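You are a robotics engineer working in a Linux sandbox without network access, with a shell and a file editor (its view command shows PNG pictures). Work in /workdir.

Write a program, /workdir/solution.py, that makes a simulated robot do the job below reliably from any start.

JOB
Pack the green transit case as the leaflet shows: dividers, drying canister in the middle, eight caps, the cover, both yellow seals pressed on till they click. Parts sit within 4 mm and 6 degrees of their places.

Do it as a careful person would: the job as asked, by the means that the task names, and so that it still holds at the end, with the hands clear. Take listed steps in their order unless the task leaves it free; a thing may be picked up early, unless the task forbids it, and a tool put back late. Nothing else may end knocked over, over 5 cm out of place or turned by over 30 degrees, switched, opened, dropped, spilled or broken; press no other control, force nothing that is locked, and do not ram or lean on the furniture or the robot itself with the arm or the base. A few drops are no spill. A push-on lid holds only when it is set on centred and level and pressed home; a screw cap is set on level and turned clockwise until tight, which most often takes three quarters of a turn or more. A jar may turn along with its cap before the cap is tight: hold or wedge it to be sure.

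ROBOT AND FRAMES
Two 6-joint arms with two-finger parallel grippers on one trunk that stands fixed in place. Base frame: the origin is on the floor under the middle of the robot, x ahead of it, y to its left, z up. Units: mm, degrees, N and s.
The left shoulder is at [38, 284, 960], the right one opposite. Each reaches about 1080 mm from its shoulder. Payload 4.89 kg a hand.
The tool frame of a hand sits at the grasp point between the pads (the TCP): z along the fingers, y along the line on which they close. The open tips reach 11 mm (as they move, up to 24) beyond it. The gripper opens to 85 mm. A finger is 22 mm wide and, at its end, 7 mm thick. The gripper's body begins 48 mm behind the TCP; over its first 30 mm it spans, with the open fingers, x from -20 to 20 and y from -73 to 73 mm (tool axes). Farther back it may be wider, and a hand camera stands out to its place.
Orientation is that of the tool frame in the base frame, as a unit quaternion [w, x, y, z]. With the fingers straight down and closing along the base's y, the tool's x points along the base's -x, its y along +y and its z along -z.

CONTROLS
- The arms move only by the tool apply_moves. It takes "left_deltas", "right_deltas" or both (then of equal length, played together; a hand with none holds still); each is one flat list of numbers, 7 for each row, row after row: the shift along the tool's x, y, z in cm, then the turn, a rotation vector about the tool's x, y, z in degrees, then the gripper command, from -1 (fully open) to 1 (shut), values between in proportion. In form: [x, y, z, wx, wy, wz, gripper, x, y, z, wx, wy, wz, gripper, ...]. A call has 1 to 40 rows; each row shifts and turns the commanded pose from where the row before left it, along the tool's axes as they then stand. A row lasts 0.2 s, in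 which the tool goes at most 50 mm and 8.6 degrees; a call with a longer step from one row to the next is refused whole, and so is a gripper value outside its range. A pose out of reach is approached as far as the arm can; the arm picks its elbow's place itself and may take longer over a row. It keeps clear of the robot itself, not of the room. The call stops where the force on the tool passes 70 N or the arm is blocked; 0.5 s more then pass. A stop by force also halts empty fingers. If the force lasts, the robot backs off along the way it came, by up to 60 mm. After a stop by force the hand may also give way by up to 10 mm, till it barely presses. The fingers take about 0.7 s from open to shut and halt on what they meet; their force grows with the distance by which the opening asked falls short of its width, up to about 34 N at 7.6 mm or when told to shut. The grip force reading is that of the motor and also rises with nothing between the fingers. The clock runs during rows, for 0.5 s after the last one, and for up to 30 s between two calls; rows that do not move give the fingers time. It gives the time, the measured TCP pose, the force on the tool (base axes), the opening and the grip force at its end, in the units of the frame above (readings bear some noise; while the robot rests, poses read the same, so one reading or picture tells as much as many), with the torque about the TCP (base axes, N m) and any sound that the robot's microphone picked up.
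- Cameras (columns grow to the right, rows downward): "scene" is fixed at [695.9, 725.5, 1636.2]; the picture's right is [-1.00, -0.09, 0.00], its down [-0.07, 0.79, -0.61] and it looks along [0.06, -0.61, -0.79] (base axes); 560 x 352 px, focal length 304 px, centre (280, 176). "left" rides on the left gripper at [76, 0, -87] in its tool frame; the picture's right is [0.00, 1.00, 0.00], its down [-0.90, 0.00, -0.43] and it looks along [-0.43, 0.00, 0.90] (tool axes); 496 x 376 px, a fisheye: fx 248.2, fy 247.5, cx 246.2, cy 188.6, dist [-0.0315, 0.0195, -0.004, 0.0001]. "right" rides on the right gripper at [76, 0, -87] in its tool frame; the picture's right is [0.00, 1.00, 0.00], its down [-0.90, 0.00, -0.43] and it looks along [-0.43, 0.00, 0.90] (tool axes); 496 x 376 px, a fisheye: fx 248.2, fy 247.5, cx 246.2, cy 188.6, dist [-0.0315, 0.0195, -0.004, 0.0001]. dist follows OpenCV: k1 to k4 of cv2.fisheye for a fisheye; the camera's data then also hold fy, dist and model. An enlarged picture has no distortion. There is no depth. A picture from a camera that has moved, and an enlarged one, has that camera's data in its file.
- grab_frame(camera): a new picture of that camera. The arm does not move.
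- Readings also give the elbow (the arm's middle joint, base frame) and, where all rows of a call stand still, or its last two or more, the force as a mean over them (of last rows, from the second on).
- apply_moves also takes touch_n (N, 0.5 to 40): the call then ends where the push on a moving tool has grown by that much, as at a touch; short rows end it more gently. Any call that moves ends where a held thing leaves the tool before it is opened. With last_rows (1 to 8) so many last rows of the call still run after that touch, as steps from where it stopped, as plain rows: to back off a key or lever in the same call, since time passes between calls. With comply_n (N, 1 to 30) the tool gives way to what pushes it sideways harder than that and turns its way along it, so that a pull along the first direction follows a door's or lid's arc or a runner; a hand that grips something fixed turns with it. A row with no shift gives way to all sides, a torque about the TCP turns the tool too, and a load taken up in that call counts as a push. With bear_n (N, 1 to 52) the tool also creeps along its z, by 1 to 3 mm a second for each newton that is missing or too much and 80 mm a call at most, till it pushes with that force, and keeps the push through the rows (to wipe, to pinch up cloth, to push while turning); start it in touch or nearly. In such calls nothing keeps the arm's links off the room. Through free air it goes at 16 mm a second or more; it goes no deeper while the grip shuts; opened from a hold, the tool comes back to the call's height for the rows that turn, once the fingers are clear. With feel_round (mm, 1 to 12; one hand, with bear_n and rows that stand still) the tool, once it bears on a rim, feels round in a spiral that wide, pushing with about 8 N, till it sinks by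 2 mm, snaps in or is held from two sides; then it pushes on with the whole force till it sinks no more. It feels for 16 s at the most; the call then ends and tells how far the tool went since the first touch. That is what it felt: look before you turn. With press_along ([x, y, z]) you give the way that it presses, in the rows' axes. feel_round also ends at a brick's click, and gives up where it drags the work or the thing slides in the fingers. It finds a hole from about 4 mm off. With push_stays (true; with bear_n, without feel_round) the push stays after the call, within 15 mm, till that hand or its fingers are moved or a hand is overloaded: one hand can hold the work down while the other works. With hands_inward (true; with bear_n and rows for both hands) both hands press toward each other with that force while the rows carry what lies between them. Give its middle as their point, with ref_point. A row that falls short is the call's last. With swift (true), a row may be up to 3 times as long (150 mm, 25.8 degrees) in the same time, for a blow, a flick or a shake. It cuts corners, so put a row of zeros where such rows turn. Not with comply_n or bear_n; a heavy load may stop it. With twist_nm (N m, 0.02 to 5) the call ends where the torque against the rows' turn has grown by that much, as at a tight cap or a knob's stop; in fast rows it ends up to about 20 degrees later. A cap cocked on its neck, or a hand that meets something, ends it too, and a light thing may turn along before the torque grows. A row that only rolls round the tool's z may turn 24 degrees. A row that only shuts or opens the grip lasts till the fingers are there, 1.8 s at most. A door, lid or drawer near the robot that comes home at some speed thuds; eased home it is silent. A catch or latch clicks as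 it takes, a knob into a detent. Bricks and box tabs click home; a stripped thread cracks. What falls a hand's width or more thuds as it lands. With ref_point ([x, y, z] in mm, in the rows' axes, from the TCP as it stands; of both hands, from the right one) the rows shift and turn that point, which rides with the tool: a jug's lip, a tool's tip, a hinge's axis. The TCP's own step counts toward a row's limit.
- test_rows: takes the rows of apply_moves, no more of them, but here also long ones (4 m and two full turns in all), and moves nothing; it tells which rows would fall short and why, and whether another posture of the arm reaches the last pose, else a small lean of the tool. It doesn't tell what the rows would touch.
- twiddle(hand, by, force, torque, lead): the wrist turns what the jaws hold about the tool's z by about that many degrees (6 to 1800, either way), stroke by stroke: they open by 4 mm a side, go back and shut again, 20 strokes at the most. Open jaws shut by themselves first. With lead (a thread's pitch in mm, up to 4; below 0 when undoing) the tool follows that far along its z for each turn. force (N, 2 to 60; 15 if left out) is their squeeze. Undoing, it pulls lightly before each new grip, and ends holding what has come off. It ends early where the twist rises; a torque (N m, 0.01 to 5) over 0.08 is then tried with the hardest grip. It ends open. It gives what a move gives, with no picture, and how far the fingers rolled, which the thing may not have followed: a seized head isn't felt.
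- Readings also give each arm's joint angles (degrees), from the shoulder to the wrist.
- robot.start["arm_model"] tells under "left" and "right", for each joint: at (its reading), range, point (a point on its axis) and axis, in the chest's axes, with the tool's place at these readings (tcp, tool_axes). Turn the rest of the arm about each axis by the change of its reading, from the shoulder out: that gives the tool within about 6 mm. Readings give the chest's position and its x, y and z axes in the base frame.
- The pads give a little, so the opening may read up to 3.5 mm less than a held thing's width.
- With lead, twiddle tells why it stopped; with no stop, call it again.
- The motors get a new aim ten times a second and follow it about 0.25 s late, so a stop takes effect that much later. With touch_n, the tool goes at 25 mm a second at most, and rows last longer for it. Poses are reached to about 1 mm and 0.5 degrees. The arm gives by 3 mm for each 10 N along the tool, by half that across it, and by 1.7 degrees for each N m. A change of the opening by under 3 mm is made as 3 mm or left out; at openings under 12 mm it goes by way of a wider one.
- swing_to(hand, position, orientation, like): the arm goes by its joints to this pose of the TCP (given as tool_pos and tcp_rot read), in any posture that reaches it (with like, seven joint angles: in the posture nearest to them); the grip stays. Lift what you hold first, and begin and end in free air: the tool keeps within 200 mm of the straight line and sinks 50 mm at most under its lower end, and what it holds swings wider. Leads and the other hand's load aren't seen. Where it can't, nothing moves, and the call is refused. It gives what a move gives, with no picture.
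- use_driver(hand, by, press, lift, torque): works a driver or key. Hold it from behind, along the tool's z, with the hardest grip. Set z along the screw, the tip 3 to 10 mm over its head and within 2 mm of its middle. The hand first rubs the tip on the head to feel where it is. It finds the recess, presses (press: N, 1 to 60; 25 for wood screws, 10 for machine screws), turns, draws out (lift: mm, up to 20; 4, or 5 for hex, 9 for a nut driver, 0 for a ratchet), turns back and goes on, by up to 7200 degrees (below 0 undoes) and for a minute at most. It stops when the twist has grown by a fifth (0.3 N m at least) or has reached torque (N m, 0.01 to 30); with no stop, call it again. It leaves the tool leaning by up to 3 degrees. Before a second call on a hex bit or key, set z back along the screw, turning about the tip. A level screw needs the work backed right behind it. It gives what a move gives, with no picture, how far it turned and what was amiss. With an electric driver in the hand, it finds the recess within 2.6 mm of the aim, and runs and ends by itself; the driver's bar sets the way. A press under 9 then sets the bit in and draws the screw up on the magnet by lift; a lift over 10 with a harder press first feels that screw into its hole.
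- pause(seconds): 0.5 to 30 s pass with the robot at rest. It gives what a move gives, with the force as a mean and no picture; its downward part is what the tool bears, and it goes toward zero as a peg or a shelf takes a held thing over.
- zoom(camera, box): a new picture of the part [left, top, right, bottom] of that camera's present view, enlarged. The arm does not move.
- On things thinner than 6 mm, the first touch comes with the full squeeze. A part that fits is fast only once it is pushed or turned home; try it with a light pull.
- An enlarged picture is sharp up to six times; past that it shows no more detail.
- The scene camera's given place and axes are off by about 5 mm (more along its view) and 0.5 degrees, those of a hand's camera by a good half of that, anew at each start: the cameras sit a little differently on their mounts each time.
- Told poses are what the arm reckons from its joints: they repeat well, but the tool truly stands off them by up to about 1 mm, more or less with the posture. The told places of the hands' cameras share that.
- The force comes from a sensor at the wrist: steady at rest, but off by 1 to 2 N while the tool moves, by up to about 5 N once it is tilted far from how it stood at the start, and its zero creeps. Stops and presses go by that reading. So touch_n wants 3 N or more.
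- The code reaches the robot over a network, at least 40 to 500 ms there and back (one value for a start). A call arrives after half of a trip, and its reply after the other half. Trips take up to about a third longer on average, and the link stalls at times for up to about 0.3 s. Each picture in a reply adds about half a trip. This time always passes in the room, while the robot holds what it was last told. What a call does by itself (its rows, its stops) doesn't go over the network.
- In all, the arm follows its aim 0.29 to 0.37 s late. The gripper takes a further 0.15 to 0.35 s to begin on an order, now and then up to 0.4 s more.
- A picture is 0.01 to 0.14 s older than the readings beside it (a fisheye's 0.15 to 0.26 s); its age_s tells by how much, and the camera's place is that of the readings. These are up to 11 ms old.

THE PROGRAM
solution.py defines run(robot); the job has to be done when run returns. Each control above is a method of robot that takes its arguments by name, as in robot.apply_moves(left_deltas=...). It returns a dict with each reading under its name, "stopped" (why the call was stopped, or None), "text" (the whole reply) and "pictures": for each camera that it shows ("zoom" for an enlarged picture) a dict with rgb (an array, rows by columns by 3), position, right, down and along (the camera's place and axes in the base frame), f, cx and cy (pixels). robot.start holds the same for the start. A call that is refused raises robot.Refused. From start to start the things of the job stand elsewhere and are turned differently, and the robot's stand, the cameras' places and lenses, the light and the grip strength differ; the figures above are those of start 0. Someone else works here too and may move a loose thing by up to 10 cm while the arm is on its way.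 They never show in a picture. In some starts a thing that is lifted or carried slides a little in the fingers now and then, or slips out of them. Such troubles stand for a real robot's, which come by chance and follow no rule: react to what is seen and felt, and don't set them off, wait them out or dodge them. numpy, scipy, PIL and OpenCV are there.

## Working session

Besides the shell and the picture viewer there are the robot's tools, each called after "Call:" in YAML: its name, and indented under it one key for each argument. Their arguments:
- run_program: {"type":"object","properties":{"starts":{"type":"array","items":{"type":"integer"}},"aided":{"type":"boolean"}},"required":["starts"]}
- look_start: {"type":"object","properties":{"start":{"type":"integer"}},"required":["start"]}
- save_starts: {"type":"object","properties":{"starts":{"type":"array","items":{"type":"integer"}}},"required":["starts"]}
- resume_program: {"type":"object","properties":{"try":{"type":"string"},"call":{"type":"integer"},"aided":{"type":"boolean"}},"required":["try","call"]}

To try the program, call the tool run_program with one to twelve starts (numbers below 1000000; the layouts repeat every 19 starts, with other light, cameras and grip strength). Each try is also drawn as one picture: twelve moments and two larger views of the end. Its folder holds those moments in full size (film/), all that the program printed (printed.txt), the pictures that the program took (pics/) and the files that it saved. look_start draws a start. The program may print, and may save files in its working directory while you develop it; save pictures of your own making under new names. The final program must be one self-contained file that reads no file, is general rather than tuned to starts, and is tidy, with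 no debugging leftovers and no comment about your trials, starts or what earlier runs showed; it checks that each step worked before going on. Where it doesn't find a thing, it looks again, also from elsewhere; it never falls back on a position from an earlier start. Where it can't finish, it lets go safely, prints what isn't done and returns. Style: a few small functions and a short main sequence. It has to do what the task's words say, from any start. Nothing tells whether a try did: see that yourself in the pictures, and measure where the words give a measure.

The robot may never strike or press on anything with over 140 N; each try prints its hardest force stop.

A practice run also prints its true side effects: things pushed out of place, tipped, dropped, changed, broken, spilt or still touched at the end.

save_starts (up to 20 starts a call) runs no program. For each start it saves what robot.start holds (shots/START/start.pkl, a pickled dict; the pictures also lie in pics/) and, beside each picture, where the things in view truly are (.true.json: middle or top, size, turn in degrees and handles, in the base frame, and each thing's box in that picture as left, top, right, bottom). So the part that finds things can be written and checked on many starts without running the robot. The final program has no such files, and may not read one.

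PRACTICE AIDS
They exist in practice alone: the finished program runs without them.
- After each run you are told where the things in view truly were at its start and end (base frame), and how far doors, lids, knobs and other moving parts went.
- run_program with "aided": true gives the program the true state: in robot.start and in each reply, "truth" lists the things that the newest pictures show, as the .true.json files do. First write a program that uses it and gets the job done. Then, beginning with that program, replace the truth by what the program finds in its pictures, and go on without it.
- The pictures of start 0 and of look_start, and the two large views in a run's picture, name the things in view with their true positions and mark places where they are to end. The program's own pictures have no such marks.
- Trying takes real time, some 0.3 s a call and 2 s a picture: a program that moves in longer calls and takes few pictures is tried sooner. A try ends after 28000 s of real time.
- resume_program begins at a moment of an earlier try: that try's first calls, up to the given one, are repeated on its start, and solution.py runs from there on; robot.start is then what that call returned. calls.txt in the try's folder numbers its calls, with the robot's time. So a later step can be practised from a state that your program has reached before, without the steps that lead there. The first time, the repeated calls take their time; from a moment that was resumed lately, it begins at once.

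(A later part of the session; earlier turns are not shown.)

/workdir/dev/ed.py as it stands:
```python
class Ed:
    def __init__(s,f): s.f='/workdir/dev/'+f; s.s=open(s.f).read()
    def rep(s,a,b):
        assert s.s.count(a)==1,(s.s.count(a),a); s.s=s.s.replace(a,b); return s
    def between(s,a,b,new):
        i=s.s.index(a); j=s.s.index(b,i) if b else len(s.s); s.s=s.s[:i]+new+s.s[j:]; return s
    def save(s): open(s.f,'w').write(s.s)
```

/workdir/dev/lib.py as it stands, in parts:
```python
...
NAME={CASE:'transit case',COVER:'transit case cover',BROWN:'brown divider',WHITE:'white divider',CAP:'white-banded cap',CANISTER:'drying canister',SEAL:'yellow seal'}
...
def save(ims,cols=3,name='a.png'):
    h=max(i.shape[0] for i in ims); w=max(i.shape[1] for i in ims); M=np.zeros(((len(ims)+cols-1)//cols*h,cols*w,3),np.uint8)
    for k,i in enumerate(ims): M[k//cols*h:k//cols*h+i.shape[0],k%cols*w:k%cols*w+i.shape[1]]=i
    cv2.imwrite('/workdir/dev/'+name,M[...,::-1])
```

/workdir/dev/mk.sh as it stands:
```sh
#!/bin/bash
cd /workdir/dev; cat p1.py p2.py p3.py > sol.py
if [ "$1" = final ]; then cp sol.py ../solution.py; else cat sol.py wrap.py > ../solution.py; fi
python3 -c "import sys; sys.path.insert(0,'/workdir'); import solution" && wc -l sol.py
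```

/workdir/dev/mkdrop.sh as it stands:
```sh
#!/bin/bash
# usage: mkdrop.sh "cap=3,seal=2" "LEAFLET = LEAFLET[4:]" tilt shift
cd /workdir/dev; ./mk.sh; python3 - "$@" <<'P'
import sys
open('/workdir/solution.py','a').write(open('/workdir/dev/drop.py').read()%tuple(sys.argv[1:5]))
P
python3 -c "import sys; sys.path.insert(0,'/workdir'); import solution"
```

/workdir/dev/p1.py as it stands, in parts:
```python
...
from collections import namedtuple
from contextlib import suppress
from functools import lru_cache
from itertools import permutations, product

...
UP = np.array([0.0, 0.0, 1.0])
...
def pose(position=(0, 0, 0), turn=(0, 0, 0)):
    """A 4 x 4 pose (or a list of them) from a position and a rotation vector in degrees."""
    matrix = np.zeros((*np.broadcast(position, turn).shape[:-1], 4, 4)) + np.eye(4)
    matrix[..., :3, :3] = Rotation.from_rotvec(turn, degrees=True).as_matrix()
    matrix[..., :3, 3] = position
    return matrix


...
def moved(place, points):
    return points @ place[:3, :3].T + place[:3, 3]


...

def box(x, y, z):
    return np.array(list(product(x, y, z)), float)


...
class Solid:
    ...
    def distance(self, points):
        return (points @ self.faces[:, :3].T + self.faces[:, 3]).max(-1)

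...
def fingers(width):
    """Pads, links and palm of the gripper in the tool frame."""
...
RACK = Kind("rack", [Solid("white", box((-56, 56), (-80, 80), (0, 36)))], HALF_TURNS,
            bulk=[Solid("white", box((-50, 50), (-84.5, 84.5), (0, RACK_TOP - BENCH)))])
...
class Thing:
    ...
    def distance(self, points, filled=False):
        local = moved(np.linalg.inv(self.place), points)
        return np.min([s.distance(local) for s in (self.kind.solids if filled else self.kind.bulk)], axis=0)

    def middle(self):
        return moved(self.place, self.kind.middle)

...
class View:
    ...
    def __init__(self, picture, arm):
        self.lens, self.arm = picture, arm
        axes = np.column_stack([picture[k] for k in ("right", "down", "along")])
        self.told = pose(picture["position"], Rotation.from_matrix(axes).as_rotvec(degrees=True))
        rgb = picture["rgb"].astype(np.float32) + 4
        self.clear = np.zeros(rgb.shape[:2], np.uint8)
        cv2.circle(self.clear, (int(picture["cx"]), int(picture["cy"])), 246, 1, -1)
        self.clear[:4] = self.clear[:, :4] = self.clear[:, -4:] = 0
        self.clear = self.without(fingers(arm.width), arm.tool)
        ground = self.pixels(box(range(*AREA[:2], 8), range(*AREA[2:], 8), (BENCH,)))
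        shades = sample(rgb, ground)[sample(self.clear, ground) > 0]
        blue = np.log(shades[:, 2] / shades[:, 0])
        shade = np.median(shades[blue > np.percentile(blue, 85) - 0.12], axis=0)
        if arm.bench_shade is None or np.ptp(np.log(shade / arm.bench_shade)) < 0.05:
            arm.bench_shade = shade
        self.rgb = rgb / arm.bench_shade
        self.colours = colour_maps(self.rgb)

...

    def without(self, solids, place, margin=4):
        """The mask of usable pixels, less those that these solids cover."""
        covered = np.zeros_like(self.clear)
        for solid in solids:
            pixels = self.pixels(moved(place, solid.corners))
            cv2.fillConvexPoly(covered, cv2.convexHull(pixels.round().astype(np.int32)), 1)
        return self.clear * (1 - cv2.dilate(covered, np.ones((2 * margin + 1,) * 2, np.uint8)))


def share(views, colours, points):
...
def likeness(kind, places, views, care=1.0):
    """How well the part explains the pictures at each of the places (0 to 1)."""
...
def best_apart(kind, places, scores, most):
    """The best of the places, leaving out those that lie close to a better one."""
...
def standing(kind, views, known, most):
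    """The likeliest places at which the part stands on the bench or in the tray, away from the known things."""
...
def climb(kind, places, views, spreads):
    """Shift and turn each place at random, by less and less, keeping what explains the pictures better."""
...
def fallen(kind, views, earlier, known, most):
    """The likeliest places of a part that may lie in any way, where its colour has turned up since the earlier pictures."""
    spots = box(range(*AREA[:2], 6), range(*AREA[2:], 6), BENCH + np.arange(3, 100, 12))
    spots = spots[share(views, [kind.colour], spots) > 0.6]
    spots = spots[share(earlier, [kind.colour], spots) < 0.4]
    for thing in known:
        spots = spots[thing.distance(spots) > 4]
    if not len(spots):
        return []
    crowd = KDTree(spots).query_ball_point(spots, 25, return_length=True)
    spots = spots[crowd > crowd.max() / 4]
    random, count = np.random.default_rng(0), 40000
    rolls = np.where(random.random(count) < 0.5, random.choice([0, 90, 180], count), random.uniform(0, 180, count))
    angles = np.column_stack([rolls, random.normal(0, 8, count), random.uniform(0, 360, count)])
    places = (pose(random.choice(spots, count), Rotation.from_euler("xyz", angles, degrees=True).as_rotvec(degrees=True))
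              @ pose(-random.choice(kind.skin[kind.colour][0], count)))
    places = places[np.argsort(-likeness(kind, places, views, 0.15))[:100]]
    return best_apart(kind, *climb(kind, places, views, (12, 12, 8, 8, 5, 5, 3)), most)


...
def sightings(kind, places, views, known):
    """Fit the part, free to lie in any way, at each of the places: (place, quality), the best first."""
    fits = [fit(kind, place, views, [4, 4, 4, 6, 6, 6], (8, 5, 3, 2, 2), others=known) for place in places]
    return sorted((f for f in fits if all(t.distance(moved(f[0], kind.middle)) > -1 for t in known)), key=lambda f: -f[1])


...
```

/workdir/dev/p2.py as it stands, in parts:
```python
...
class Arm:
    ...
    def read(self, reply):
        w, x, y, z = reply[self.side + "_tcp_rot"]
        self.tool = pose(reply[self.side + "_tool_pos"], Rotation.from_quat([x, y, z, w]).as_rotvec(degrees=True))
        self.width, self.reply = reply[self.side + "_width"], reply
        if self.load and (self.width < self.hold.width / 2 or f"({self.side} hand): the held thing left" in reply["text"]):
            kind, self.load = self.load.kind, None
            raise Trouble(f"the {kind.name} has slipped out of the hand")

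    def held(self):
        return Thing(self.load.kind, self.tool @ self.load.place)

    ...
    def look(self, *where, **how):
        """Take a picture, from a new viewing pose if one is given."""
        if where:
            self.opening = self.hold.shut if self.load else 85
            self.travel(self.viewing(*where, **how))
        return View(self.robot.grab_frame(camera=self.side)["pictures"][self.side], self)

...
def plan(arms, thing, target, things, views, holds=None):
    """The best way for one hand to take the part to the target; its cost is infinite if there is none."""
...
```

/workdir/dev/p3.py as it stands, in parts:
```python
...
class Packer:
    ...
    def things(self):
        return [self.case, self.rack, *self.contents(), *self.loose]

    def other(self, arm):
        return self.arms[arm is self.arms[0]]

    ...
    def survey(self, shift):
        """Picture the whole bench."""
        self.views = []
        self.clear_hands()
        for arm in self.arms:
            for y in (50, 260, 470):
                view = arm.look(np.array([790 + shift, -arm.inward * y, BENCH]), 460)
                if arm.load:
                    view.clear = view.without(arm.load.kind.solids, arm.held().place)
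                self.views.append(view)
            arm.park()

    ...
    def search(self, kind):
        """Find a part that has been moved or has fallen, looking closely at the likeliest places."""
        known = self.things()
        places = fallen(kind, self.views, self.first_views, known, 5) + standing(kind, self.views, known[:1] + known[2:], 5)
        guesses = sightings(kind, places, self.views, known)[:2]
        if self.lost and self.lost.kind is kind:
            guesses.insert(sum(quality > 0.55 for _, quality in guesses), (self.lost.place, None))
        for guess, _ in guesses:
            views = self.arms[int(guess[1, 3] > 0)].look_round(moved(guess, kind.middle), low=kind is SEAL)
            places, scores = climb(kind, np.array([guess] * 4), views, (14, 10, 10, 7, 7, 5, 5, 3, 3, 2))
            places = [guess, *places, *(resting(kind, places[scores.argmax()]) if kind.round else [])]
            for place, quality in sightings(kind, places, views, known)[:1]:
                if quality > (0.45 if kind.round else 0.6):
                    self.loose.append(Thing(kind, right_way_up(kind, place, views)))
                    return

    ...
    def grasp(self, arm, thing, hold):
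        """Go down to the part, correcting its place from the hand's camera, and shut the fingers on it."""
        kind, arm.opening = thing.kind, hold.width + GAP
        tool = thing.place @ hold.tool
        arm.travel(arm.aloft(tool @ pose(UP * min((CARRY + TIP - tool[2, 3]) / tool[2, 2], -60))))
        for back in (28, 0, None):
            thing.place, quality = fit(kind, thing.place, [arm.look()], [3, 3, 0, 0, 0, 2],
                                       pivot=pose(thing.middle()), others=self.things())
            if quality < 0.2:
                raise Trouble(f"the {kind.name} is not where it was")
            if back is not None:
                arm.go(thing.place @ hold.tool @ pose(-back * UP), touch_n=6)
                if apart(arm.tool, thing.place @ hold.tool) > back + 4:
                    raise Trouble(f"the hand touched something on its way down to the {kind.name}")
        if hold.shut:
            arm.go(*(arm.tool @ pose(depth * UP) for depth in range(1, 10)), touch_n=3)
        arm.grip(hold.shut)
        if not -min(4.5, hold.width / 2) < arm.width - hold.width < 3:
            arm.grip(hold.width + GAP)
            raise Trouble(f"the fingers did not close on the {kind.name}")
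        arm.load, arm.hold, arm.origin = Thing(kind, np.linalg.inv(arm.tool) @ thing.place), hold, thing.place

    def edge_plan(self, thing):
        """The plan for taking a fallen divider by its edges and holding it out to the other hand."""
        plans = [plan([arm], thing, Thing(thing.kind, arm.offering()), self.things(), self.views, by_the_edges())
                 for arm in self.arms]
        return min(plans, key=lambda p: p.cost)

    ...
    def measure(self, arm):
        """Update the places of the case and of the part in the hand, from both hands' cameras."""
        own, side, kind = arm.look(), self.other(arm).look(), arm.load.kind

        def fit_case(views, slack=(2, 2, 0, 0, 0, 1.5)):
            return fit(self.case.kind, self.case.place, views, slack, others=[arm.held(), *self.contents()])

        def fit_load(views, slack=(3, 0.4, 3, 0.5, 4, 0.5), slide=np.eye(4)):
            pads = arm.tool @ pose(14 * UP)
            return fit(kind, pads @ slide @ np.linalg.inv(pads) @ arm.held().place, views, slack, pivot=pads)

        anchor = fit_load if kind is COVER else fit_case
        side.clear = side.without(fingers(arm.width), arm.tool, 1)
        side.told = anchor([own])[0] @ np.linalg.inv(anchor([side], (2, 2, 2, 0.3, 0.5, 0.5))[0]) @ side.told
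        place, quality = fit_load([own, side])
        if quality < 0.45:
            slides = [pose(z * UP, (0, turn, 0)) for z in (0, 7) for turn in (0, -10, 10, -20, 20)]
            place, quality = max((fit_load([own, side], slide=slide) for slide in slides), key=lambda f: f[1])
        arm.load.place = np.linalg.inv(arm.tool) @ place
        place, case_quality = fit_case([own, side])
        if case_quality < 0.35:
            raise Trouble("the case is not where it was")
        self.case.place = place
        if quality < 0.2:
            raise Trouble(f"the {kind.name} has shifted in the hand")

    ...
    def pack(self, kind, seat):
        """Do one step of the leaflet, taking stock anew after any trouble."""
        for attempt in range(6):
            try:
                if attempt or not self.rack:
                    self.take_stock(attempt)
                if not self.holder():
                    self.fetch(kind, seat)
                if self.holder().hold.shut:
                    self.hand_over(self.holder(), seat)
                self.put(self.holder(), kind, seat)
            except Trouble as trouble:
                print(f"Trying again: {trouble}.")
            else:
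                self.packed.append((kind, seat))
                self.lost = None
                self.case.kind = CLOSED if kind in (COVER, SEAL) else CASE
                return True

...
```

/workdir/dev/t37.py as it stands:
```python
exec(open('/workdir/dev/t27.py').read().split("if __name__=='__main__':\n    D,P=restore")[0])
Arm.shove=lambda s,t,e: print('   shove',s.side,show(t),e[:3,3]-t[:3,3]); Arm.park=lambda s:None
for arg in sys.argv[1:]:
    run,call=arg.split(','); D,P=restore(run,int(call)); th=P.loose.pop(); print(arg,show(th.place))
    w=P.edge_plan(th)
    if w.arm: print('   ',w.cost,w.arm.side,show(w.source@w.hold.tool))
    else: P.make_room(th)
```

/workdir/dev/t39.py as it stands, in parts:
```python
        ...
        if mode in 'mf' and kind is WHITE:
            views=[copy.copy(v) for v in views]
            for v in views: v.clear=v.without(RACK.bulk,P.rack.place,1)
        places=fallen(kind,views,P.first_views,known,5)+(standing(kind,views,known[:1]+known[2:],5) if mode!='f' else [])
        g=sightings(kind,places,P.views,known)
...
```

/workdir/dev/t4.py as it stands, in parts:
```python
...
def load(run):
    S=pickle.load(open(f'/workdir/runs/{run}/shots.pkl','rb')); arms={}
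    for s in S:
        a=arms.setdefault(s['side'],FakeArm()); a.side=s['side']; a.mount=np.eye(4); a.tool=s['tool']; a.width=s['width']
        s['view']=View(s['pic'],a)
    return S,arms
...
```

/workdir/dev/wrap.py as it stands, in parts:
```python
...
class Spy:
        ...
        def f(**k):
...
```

```bash
cd /workdir/dev; for p in 1 2 3; do cp p$p.py old/p${p}_v14.py; done; python3 - <<'E'
from ed import Ed
Ed('p1.py').rep('''from contextlib import suppress
''','''from contextlib import suppress
from copy import copy
''').rep('''def box(x, y, z):''','''def levelled(thing):
    """The thing laid quite flat if its y axis is nearly upright."""
    lean = np.degrees(np.cross(thing.place[:3, 1], UP)) * np.sign(thing.place[2, 1])
    turn = pose(thing.middle(), lean * (np.linalg.norm(lean) < 8))
    return Thing(thing.kind, turn @ pose(-thing.middle()) @ thing.place)


def box(x, y, z):''').rep('''    def without(self, solids, place, margin=4):
        """The mask of usable pixels, less those that these solids cover."""
        covered = np.zeros_like(self.clear)
        for solid in solids:
            pixels = self.pixels(moved(place, solid.corners))
            cv2.fillConvexPoly(covered, cv2.convexHull(pixels.round().astype(np.int32)), 1)
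        return self.clear * (1 - cv2.dilate(covered, np.ones((2 * margin + 1,) * 2, np.uint8)))
''','''    def without(self, solids, place, margin=4):
        """The view less the pixels that these solids cover."""
        view, covered = copy(self), np.zeros_like(self.clear)
        for solid in solids:
            pixels = self.pixels(moved(place, solid.corners))
            cv2.fillConvexPoly(covered, cv2.convexHull(pixels.round().astype(np.int32)), 1)
        view.clear = self.clear * (1 - cv2.dilate(covered, np.ones((2 * margin + 1,) * 2, np.uint8)))
        return view
''').rep("self.clear = self.without(fingers(arm.width), arm.tool)\n","self.clear = self.without(fingers(arm.width), arm.tool).clear\n"
).rep('''    return best_apart(kind, *climb(kind, places, views, (12, 12, 8, 8, 5, 5, 3)), most)
''','''    places, scores = climb(kind, places, views, (12, 12, 8, 8, 5, 5, 3))
    return best_apart(kind, places, scores * (likeness(kind, places, earlier) < 0.8 * scores), most)
''').save()
Ed('p2.py').rep('''if self.load and (self.width < self.hold.width / 2 or f"({self.side} hand): the held thing left" in reply["text"]):''',
'''if self.load and (not self.grips(self.hold) or f"({self.side} hand): the held thing left" in reply["text"]):''').rep('''    def held(self):''','''    def grips(self, hold):
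        return self.width > (hold.width + hold.shut) / 2

    def held(self):''').save()
Ed('p3.py').rep('''                if arm.load:
                    view.clear = view.without(arm.load.kind.solids, arm.held().place)
                self.views.append(view)
''','''                self.views.append(view.without(arm.load.kind.solids, arm.held().place) if arm.load else view)
''').rep('''        own, side, kind = arm.look(), self.other(arm).look(), arm.load.kind
''','''        kind, own, side = arm.load.kind, arm.look(), self.other(arm).look().without(fingers(arm.width), arm.tool, 1)
''').rep('''        side.clear = side.without(fingers(arm.width), arm.tool, 1)
''','').rep('''        known = self.things()
        places = fallen(kind, self.views, self.first_views, known, 5) + standing(kind, self.views, known[:1] + known[2:], 5)
''','''        def distinct(views):
            return [v.without(RACK.bulk, self.rack.place, 1) for v in views] if kind.colour == RACK.colour else views

        known, views = self.things(), distinct(self.views)
        places = fallen(kind, views, self.first_views, known, 5) + standing(kind, views, known[:1] + known[2:], 5)
''').rep("climb(kind, np.array([guess] * 4), views, (14","climb(kind, np.array([guess] * 4), distinct(views), (14"
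).rep('''        if not -min(4.5, hold.width / 2) < arm.width - hold.width < 3:''','''        if not arm.grips(hold) or not -4.5 < arm.width - hold.width < 3:'''
).rep('''        plans = [plan([arm], thing, Thing''','''        plans = [plan([arm], levelled(thing), Thing''').rep("for attempt in range(6):","for attempt in range(8):").save()
Ed('t39.py').rep('''            views=[copy.copy(v) for v in views]
            for v in views: v.clear=v.without(RACK.bulk,P.rack.place,1)
''','''            views=[v.without(RACK.bulk,P.rack.place,1) for v in views]
''').save()
E
grep -n "CANISTER.colour\|colour = max" p1.py; export OMP_NUM_THREADS=1;(python3 t39.py m 020_start2,58 020_start4,58 020_start4,248 020_start5,204 020_start5,264 018_start42,122 020_start4,300 & python3 t39.py m 015_start2,58 015_start5,58 019_start2,110 019_start4,118 020_start2,139 020_start4,110 015_start9,58; wait); python3 -c "
exec(open('lib.py').read()); print([(k.name,k.colour) for k in NAME])"
```

```text
147:        self.colour = max(solids, key=lambda s: s.hull.volume).colour
[('case', 'green'), ('cover', 'green'), ('brown divider', 'orange'), ('white divider', 'white'), ('cap', 'green'), ('canister', 'orange'), ('seal', 'yellow')]Traceback (most recent call last):
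  File "/workdir/dev/t39.py", line 21, in <module>
    run,call=a.split(','); D,P,kind,tr=case(run,int(call)); known=P.things(); out=[]
                                       ~~~~^^^^^^^^^^^^^^^
  File "/workdir/dev/t39.py", line 9, in case
    D,P=restore(run,int(L[j].split()[0]))
        ~~~~~~~^^^^^^^^^^^^^^^^^^^^^^^^^^
  File "<string>", line 4, in restore
  File "<string>", line 5, in packer
  File "<string>", line 17, in view
  File "<string>", line 288, in __init__
  File "<string>", line 315, in without
TypeError: 'module' object is not callable. Did you mean: 'copy.copy(...)'?
Traceback (most recent call last):
  File "/workdir/dev/t39.py", line 21, in <module>
    run,call=a.split(','); D,P,kind,tr=case(run,int(call)); known=P.things(); out=[]
                                       ~~~~^^^^^^^^^^^^^^^
  File "/workdir/dev/t39.py", line 9, in case
    D,P=restore(run,int(L[j].split()[0]))
        ~~~~~~~^^^^^^^^^^^^^^^^^^^^^^^^^^
  File "<string>", line 4, in restore
  File "<string>", line 5, in packer
  File "<string>", line 17, in view
  File "<string>", line 288, in __init__
  File "<string>", line 315, in without
TypeError: 'module' object is not callable. Did you mean: 'copy.copy(...)'?
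```

```bash
cd /workdir/dev; sed -i '/^import copy$/d' t39.py; export OMP_NUM_THREADS=1;(python3 t39.py m 020_start2,58 020_start4,58 020_start4,248 020_start5,204 020_start5,264 018_start42,122 020_start4,300 & python3 t39.py m 015_start2,58 015_start5,58 019_start2,110 019_start4,118 020_start2,139 020_start4,110 015_start9,58; wait); python3 t37.py 020_start2,148 020_start4,119;  ./mkdrop.sh "brown=2,white=2" "LEAFLET = LEAFLET[:4]" 6 8
```

```text
015_start2,58 brown divider ([732.0, 128.0, 757.0], -90.0, 90) m 0.98/2 0.77/16 0.74/35 0.71/41
020_start2,58 brown divider ([759.0, 123.0, 779.0], -91.0, 0) m 0.60/20 0.59/5 0.57/57 0.56/17
015_start5,58 brown divider ([774.0, 124.0, 757.0], -90.0, 90) m 0.93/2 0.92/4 0.61/30 0.47/46
020_start4,58 brown divider ([812.0, 182.0, 779.0], -90.0, 0) m 0.84/1 0.77/13 0.77/13 0.77/12
019_start2,110 brown divider ([681.0, 122.0, 753.0], -90.0, 120) m 0.93/1 0.67/35 0.64/17 0.64/28
020_start4,248 white divider ([873.0, 186.0, 779.0], -92.0, 0) m 0.95/2 0.85/11 0.57/18 0.47/43
019_start4,118 brown divider ([748.0, 166.0, 757.0], -88.0, 90) m 0.96/2 0.91/3 0.90/250 0.81/247
020_start5,204 white divider ([850.0, 127.0, 779.0], -89.0, 0) m 0.97/2 0.97/7 0.61/543 0.57/582
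020_start2,139 brown divider ([666.0, 43.0, 741.0], -91.0, 90) m 0.95/3 0.75/25 0.73/30 0.66/224
020_start5,264 white divider ([764.0, 118.0, 757.0], -93.0, 90) m 0.97/1 0.95/2 0.56/496 0.54/18
020_start4,110 brown divider ([781.0, 172.0, 757.0], -89.0, 90) m 0.95/2 0.86/237 0.72/32 0.71/30
018_start42,122 white divider ([863.0, 179.0, 757.0], -90.0, 90) m 0.71/5 0.68/8 0.42/31 0.41/31
015_start9,58 brown divider ([696.0, 133.0, 779.0], -90.0, 0) m 0.41/438 0.37/392 0.35/360 0.30/398
020_start4,300 white divider ([869.0, 181.0, 757.0], -89.0, 90) m 0.87/4 0.58/9 0.38/30 0.38/45
020_start2,148 [689.4  43.3 741.   86.7   1.2 -90.2]
    15.62884868122179 left [ 666.27  -13.65  764.32 -180.     -0.     89.83]
020_start4,119 [758.2 171.3 759.3 -93.2   0.6 -88.8]
    6.806423360944452 left [782.37 114.81 780.02 180.     0.   -88.78]
1113 sol.py
```

```bash
cd /workdir/dev; python3 - <<'E'
from ed import Ed
Ed('p1.py').rep('''    return sorted((f for f in fits if all(t.distance(moved(f[0], kind.middle)) > -1 for t in known)), key=lambda f: -f[1])
''','''    new = [f for f in fits if all(t.distance(moved(f[0], kind.middle)) > (3 if t.kind is kind else -1) for t in known)]
    return sorted(new, key=lambda f: -f[1])
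''').save()
E
export OMP_NUM_THREADS=1;(python3 t39.py m 019_start4,118 & python3 t39.py m 020_start4,110 020_start2,139; wait); ./mkdrop.sh "brown=2,white=2" "LEAFLET = LEAFLET[:4]" 6 8
```

```text
020_start4,110 brown divider ([781.0, 172.0, 757.0], -89.0, 90) m 0.95/2 0.72/32 0.71/30 0.67/36
019_start4,118 brown divider ([748.0, 166.0, 757.0], -88.0, 90) m 0.96/2 0.91/3 0.72/24 0.39/466
020_start2,139 brown divider ([666.0, 43.0, 741.0], -91.0, 90) m 0.95/3 0.75/25 0.73/30 0.66/224
1114 sol.py
```

Call:
run_program:
  starts: [2,5,7,9,11,13]
  aided: true

```text
start 2: the program ran to its end; ended at 1292 s after 396 calls; force stops 0; side effects: none; picture: runs/021_start2/film.png
truly, at the start (base frame, mm): transit case middle [856.0, -99.0, 775.0], turned -92.0 degrees; brown divider middle [708.0, 125.0, 767.0], turned -90.0 degrees; brown divider middle [752.0, 125.0, 767.0], turned -90.0 degrees; white divider middle [797.0, 125.0, 767.0], turned -90.0 degrees; white divider middle [842.0, 125.0, 767.0], turned -90.0 degrees; white-banded cap middle [646.0, -283.0, 779.0], turned -32.0 degrees; white-banded cap middle [723.0, -85.0, 779.0], turned 36.0 degrees; white-banded cap middle [852.0, -476.0, 779.0], turned 81.0 degrees; white-banded cap middle [719.0, -509.0, 779.0], turned 112.0 degrees; white-banded cap middle [740.0, -402.0, 779.0], turned -17.0 degrees; white-banded cap middle [994.0, -429.0, 779.0], turned -178.0 degrees; white-banded cap middle [1015.0, -18.0, 779.0], turned -113.0 degrees; white-banded cap middle [907.0, -260.0, 785.0], turned -174.0 degrees; drying canister middle [1017.0, -219.0, 778.0], turned 149.0 degrees; transit case cover middle [844.0, 354.0, 770.0], turned -60.0 degrees; yellow seal middle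 [911.0, -418.0, 749.0], turned -10.0 degrees
truly, at the end (base frame, mm): transit case middle [854.0, -111.0, 775.0], turned -93.0 degrees; brown divider middle [832.0, -109.0, 769.0], turned -93.0 degrees; brown divider middle [877.0, -112.0, 769.0], turned 87.0 degrees; white divider middle [856.0, -87.0, 769.0], turned -3.0 degrees; white divider middle [890.0, 24.0, 741.0], turned -90.0 degrees; white-banded cap middle [646.0, -283.0, 779.0], turned -32.0 degrees; white-banded cap middle [723.0, -85.0, 779.0], turned 36.0 degrees; white-banded cap middle [852.0, -476.0, 779.0], turned 81.0 degrees; white-banded cap middle [719.0, -509.0, 779.0], turned 112.0 degrees; white-banded cap middle [740.0, -402.0, 779.0], turned -17.0 degrees; white-banded cap middle [994.0, -429.0, 779.0], turned -178.0 degrees; white-banded cap middle [1015.0, -18.0, 779.0], turned -113.0 degrees; white-banded cap middle [907.0, -260.0, 785.0], turned -174.0 degrees; drying canister middle [1017.0, -219.0, 778.0], turned 149.0 degrees; transit case cover middle [844.0, 354.0, 770.0], turned -60.0 degrees; yellow seal middle [911.0, -418.0, 749.0], turned -10.0 degrees
Trying again: forced drop.
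Trying again: forced drop.
Trying again: forced drop.
Trying again: no hand can take the white divider to its place.
Trying again: no hand can take the white divider to its place.
Trying again: no hand can take the white divider to its place.
Trying again: no hand can take the white divider to its place.
Trying again: no hand can take the white divider to its place.
Trying again: no hand can take the white divider to its place.
Trying again: no hand can take the white divider to its place.
Trying again: no hand can take the white divider to its place.
Not packed: white divider

start 5: the program ran to its end; ended at 1179 s after 396 calls; force stops 0; side effects: none; picture: runs/021_start5/film.png
truly, at the start (base frame, mm): transit case middle [849.0, -86.0, 775.0], turned -83.0 degrees; brown divider middle [707.0, 125.0, 767.0], turned -90.0 degrees; brown divider middle [752.0, 125.0, 767.0], turned -90.0 degrees; white divider middle [797.0, 125.0, 767.0], turned -90.0 degrees; white divider middle [842.0, 125.0, 767.0], turned -90.0 degrees; white-banded cap middle [658.0, -260.0, 779.0], turned 18.0 degrees; white-banded cap middle [714.0, -414.0, 779.0], turned 30.0 degrees; white-banded cap middle [720.0, -33.0, 779.0], turned 62.0 degrees; white-banded cap middle [977.0, -371.0, 779.0], turned 145.0 degrees; white-banded cap middle [842.0, -259.0, 785.0], turned -90.0 degrees; white-banded cap middle [851.0, -421.0, 779.0], turned -75.0 degrees; white-banded cap middle [965.0, -286.0, 779.0], turned 107.0 degrees; white-banded cap middle [984.0, -75.0, 779.0], turned -55.0 degrees; drying canister middle [916.0, -479.0, 778.0], turned -104.0 degrees; transit case cover middle [816.0, 306.0, 770.0], turned -175.0 degrees; yellow seal middle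 [723.0, 29.0, 749.0], turned 91.0 degrees
truly, at the end (base frame, mm): transit case middle [848.0, -101.0, 775.0], turned -89.0 degrees; brown divider middle [826.0, -100.0, 769.0], turned -89.0 degrees; brown divider middle [871.0, -100.0, 769.0], turned 91.0 degrees; white divider middle [849.0, -77.0, 769.0], turned 1.0 degrees; white divider middle [887.0, 36.0, 741.0], turned -87.0 degrees; white-banded cap middle [658.0, -260.0, 779.0], turned 18.0 degrees; white-banded cap middle [714.0, -414.0, 779.0], turned 30.0 degrees; white-banded cap middle [720.0, -33.0, 779.0], turned 62.0 degrees; white-banded cap middle [977.0, -371.0, 779.0], turned 145.0 degrees; white-banded cap middle [842.0, -259.0, 785.0], turned -90.0 degrees; white-banded cap middle [851.0, -421.0, 779.0], turned -75.0 degrees; white-banded cap middle [965.0, -286.0, 779.0], turned 107.0 degrees; white-banded cap middle [984.0, -75.0, 779.0], turned -55.0 degrees; drying canister middle [916.0, -479.0, 778.0], turned -104.0 degrees; transit case cover middle [816.0, 306.0, 770.0], turned -175.0 degrees; yellow seal middle [723.0, 29.0, 749.0], turned 91.0 degrees
Trying again: forced drop.
Trying again: the brown divider has slipped out of the hand.
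Trying again: forced drop.
Trying again: forced drop.
Trying again: no hand can take the white divider to its place.
Trying again: no hand can take the white divider to its place.
Trying again: no hand can take the white divider to its place.
Trying again: no hand can take the white divider to its place.
Trying again: no hand can take the white divider to its place.
Trying again: no hand can take the white divider to its place.
Trying again: no hand can take the white divider to its place.
Not packed: white divider

start 7: the program ran to its end; ended at 1398 s after 430 calls; force stops 0; side effects: none; picture: runs/021_start7/film.png
truly, at the start (base frame, mm): transit case middle [785.0, -30.0, 775.0], turned -90.0 degrees; brown divider middle [657.0, 175.0, 767.0], turned -90.0 degrees; brown divider middle [702.0, 175.0, 767.0], turned -90.0 degrees; white divider middle [747.0, 175.0, 767.0], turned -90.0 degrees; white divider middle [792.0, 175.0, 767.0], turned -90.0 degrees; white-banded cap middle [727.0, -499.0, 779.0], turned -110.0 degrees; white-banded cap middle [708.0, -361.0, 779.0], turned -124.0 degrees; white-banded cap middle [896.0, -134.0, 779.0], turned 99.0 degrees; white-banded cap middle [922.0, -13.0, 779.0], turned 152.0 degrees; white-banded cap middle [940.0, -246.0, 779.0], turned 29.0 degrees; white-banded cap middle [1034.0, -252.0, 779.0], turned 88.0 degrees; white-banded cap middle [900.0, 97.0, 779.0], turned -108.0 degrees; white-banded cap middle [869.0, -373.0, 779.0], turned 95.0 degrees; drying canister middle [853.0, -457.0, 778.0], turned 37.0 degrees; transit case cover middle [796.0, 391.0, 770.0], turned 156.0 degrees; yellow seal middle [922.0, -426.0, 749.0], turned 161.0 degrees
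truly, at the end (base frame, mm): transit case middle [782.0, -46.0, 775.0], turned -95.0 degrees; brown divider middle [805.0, -47.0, 769.0], turned 86.0 degrees; brown divider middle [760.0, -44.0, 769.0], turned -95.0 degrees; white divider middle [785.0, -22.0, 769.0], turned -4.0 degrees; white divider middle [837.0, 88.0, 741.0], turned -90.0 degrees; white-banded cap middle [727.0, -499.0, 779.0], turned -110.0 degrees; white-banded cap middle [708.0, -361.0, 779.0], turned -124.0 degrees; white-banded cap middle [896.0, -134.0, 779.0], turned 99.0 degrees; white-banded cap middle [922.0, -13.0, 779.0], turned 152.0 degrees; white-banded cap middle [940.0, -246.0, 779.0], turned 29.0 degrees; white-banded cap middle [1034.0, -252.0, 779.0], turned 88.0 degrees; white-banded cap middle [900.0, 97.0, 779.0], turned -108.0 degrees; white-banded cap middle [869.0, -373.0, 779.0], turned 95.0 degrees; drying canister middle [853.0, -457.0, 778.0], turned 37.0 degrees; transit case cover middle [796.0, 391.0, 770.0], turned 156.0 degrees; yellow seal middle [922.0, -426.0, 749.0], turned 161.0 degrees
Trying again: the brown divider has slipped out of the hand.
Trying again: forced drop.
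Trying again: the brown divider does not go into its place.
Trying again: forced drop.
Trying again: no hand can take the white divider to its place.
Trying again: no hand can take the white divider to its place.
Trying again: no hand can take the white divider to its place.
Trying again: no hand can take the white divider to its place.
Trying again: no hand can take the white divider to its place.
Trying again: no hand can take the white divider to its place.
Trying again: no hand can take the white divider to its place.
Trying again: no hand can take the white divider to its place.
Not packed: white divider

start 9: the program ran to its end; ended at 1227 s after 417 calls; force stops 0; side effects: none; picture: runs/021_start9/film.png
truly, at the start (base frame, mm): transit case middle [821.0, -98.0, 775.0], turned -88.0 degrees; brown divider middle [658.0, 125.0, 767.0], turned -90.0 degrees; brown divider middle [703.0, 125.0, 767.0], turned -90.0 degrees; white divider middle [748.0, 125.0, 767.0], turned -90.0 degrees; white divider middle [792.0, 125.0, 767.0], turned -90.0 degrees; white-banded cap middle [665.0, -402.0, 779.0], turned -35.0 degrees; white-banded cap middle [698.0, -143.0, 779.0], turned -134.0 degrees; white-banded cap middle [664.0, -548.0, 779.0], turned -133.0 degrees; white-banded cap middle [802.0, -413.0, 779.0], turned 143.0 degrees; white-banded cap middle [808.0, -257.0, 785.0], turned -90.0 degrees; white-banded cap middle [808.0, -320.0, 785.0], turned -90.0 degrees; white-banded cap middle [1036.0, -296.0, 779.0], turned 143.0 degrees; white-banded cap middle [940.0, -433.0, 779.0], turned -142.0 degrees; drying canister middle [873.0, -500.0, 778.0], turned -164.0 degrees; transit case cover middle [809.0, 382.0, 770.0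], turned 26.0 degrees; yellow seal middle [813.0, -515.0, 749.0], turned 107.0 degrees
truly, at the end (base frame, mm): transit case middle [822.0, -103.0, 775.0], turned -89.0 degrees; brown divider middle [799.0, -103.0, 769.0], turned -89.0 degrees; brown divider middle [844.0, -102.0, 769.0], turned 91.0 degrees; white divider middle [821.0, -80.0, 769.0], turned 1.0 degrees; white divider middle [836.0, 34.0, 741.0], turned -89.0 degrees; white-banded cap middle [665.0, -402.0, 779.0], turned -35.0 degrees; white-banded cap middle [698.0, -143.0, 779.0], turned -134.0 degrees; white-banded cap middle [664.0, -548.0, 779.0], turned -133.0 degrees; white-banded cap middle [802.0, -413.0, 779.0], turned 143.0 degrees; white-banded cap middle [808.0, -257.0, 785.0], turned -90.0 degrees; white-banded cap middle [808.0, -320.0, 785.0], turned -90.0 degrees; white-banded cap middle [1036.0, -296.0, 779.0], turned 143.0 degrees; white-banded cap middle [940.0, -433.0, 779.0], turned -142.0 degrees; drying canister middle [873.0, -500.0, 778.0], turned -164.0 degrees; transit case cover middle [809.0, 382.0, 770.0], turned 26.0 degrees; yellow seal middle [813.0, -515.0, 749.0], turned 107.0 degrees
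Trying again: forced drop.
Trying again: the brown divider does not go into its place.
Trying again: forced drop.
Trying again: forced drop.
Trying again: no hand can take the white divider to its place.
Trying again: no hand can take the white divider to its place.
Trying again: no hand can take the white divider to its place.
Trying again: no hand can take the white divider to its place.
Trying again: no hand can take the white divider to its place.
Trying again: no hand can take the white divider to its place.
Trying again: no hand can take the white divider to its place.
Trying again: no hand can take the white divider to its place.
Not packed: white divider

start 11: the program ran to its end; ended at 1300 s after 381 calls; force stops 0; side effects: none; picture: runs/021_start11/film.png
truly, at the start (base frame, mm): transit case middle [778.0, -142.0, 775.0], turned -94.0 degrees; brown divider middle [658.0, 75.0, 767.0], turned -90.0 degrees; brown divider middle [703.0, 75.0, 767.0], turned -90.0 degrees; white divider middle [748.0, 75.0, 767.0], turned -90.0 degrees; white divider middle [792.0, 75.0, 767.0], turned -90.0 degrees; white-banded cap middle [655.0, -210.0, 779.0], turned -25.0 degrees; white-banded cap middle [641.0, -66.0, 779.0], turned 175.0 degrees; white-banded cap middle [933.0, -14.0, 779.0], turned 113.0 degrees; white-banded cap middle [670.0, -544.0, 779.0], turned -131.0 degrees; white-banded cap middle [943.0, -331.0, 779.0], turned -70.0 degrees; white-banded cap middle [948.0, -557.0, 779.0], turned 150.0 degrees; white-banded cap middle [941.0, -89.0, 779.0], turned -112.0 degrees; white-banded cap middle [946.0, -425.0, 779.0], turned 94.0 degrees; drying canister middle [867.0, -525.0, 778.0], turned 35.0 degrees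; transit case cover middle [837.0, 284.0, 770.0], turned -25.0 degrees; yellow seal middle [752.0, -443.0, 749.0], turned -116.0 degrees
truly, at the end (base frame, mm): transit case middle [777.0, -150.0, 775.0], turned -98.0 degrees; brown divider middle [800.0, -152.0, 769.0], turned -98.0 degrees; brown divider middle [755.0, -147.0, 769.0], turned 82.0 degrees; white divider middle [780.0, -127.0, 769.0], turned 172.0 degrees; white divider middle [841.0, -18.0, 741.0], turned -87.0 degrees; white-banded cap middle [655.0, -210.0, 779.0], turned -25.0 degrees; white-banded cap middle [641.0, -66.0, 779.0], turned 175.0 degrees; white-banded cap middle [933.0, -14.0, 779.0], turned 113.0 degrees; white-banded cap middle [670.0, -544.0, 779.0], turned -131.0 degrees; white-banded cap middle [943.0, -331.0, 779.0], turned -70.0 degrees; white-banded cap middle [948.0, -557.0, 779.0], turned 150.0 degrees; white-banded cap middle [941.0, -89.0, 779.0], turned -112.0 degrees; white-banded cap middle [946.0, -425.0, 779.0], turned 94.0 degrees; drying canister middle [867.0, -525.0, 778.0], turned 35.0 degrees; transit case cover middle [837.0, 284.0, 770.0], turned -25.0 degrees; yellow seal middle [752.0, -443.0, 749.0], turned -116.0 degrees
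Trying again: forced drop.
Trying again: forced drop.
Trying again: forced drop.
Trying again: no hand can take the white divider to its place.
Trying again: no hand can take the white divider to its place.
Trying again: no hand can take the white divider to its place.
Trying again: no hand can take the white divider to its place.
Trying again: no hand can take the white divider to its place.
Trying again: no hand can take the white divider to its place.
Trying again: no hand can take the white divider to its place.
Trying again: no hand can take the white divider to its place.
Not packed: white divider

start 13: the program ran to its end; ended at 721 s after 269 calls; force stops 0; side effects: none; picture: runs/021_start13/film.png
truly, at the start (base frame, mm): transit case middle [811.0, -5.0, 775.0], turned -168.0 degrees; brown divider middle [658.0, 175.0, 767.0], turned -90.0 degrees; brown divider middle [703.0, 175.0, 767.0], turned -90.0 degrees; white divider middle [748.0, 175.0, 767.0], turned -90.0 degrees; white divider middle [793.0, 175.0, 767.0], turned -90.0 degrees; white-banded cap middle [651.0, -78.0, 779.0], turned 60.0 degrees; white-banded cap middle [608.0, -208.0, 779.0], turned 110.0 degrees; white-banded cap middle [937.0, -227.0, 779.0], turned 17.0 degrees; white-banded cap middle [932.0, -405.0, 779.0], turned -122.0 degrees; white-banded cap middle [832.0, -437.0, 779.0], turned -162.0 degrees; white-banded cap middle [792.0, -272.0, 785.0], turned -90.0 degrees; white-banded cap middle [906.0, -139.0, 779.0], turned 149.0 degrees; white-banded cap middle [945.0, -319.0, 779.0], turned -176.0 degrees; drying canister middle [661.0, -430.0, 778.0], turned 26.0 degrees; transit case cover middle [794.0, 333.0, 770.0], turned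 3.0 degrees; yellow seal middle [753.0, -434.0, 749.0], turned 167.0 degrees
truly, at the end (base frame, mm): transit case middle [811.0, -5.0, 775.0], turned -168.0 degrees; brown divider middle [807.0, 18.0, 769.0], turned -168.0 degrees; brown divider middle [817.0, -27.0, 769.0], turned 12.0 degrees; white divider middle [833.0, 0.0, 769.0], turned 102.0 degrees; white divider middle [790.0, -9.0, 769.0], turned 102.0 degrees; white-banded cap middle [651.0, -78.0, 779.0], turned 60.0 degrees; white-banded cap middle [608.0, -208.0, 779.0], turned 110.0 degrees; white-banded cap middle [937.0, -227.0, 779.0], turned 17.0 degrees; white-banded cap middle [932.0, -405.0, 779.0], turned -122.0 degrees; white-banded cap middle [832.0, -437.0, 779.0], turned -162.0 degrees; white-banded cap middle [792.0, -272.0, 785.0], turned -90.0 degrees; white-banded cap middle [906.0, -139.0, 779.0], turned 149.0 degrees; white-banded cap middle [945.0, -319.0, 779.0], turned -176.0 degrees; drying canister middle [661.0, -430.0, 778.0], turned 26.0 degrees; transit case cover middle [794.0, 333.0, 770.0], turned 3.0 degrees; yellow seal middle [753.0, -434.0, 749.0], turned 167.0 degrees
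Trying again: forced drop.
Trying again: forced drop.
Trying again: forced drop.
Trying again: forced drop.
The case is packed and sealed.
```

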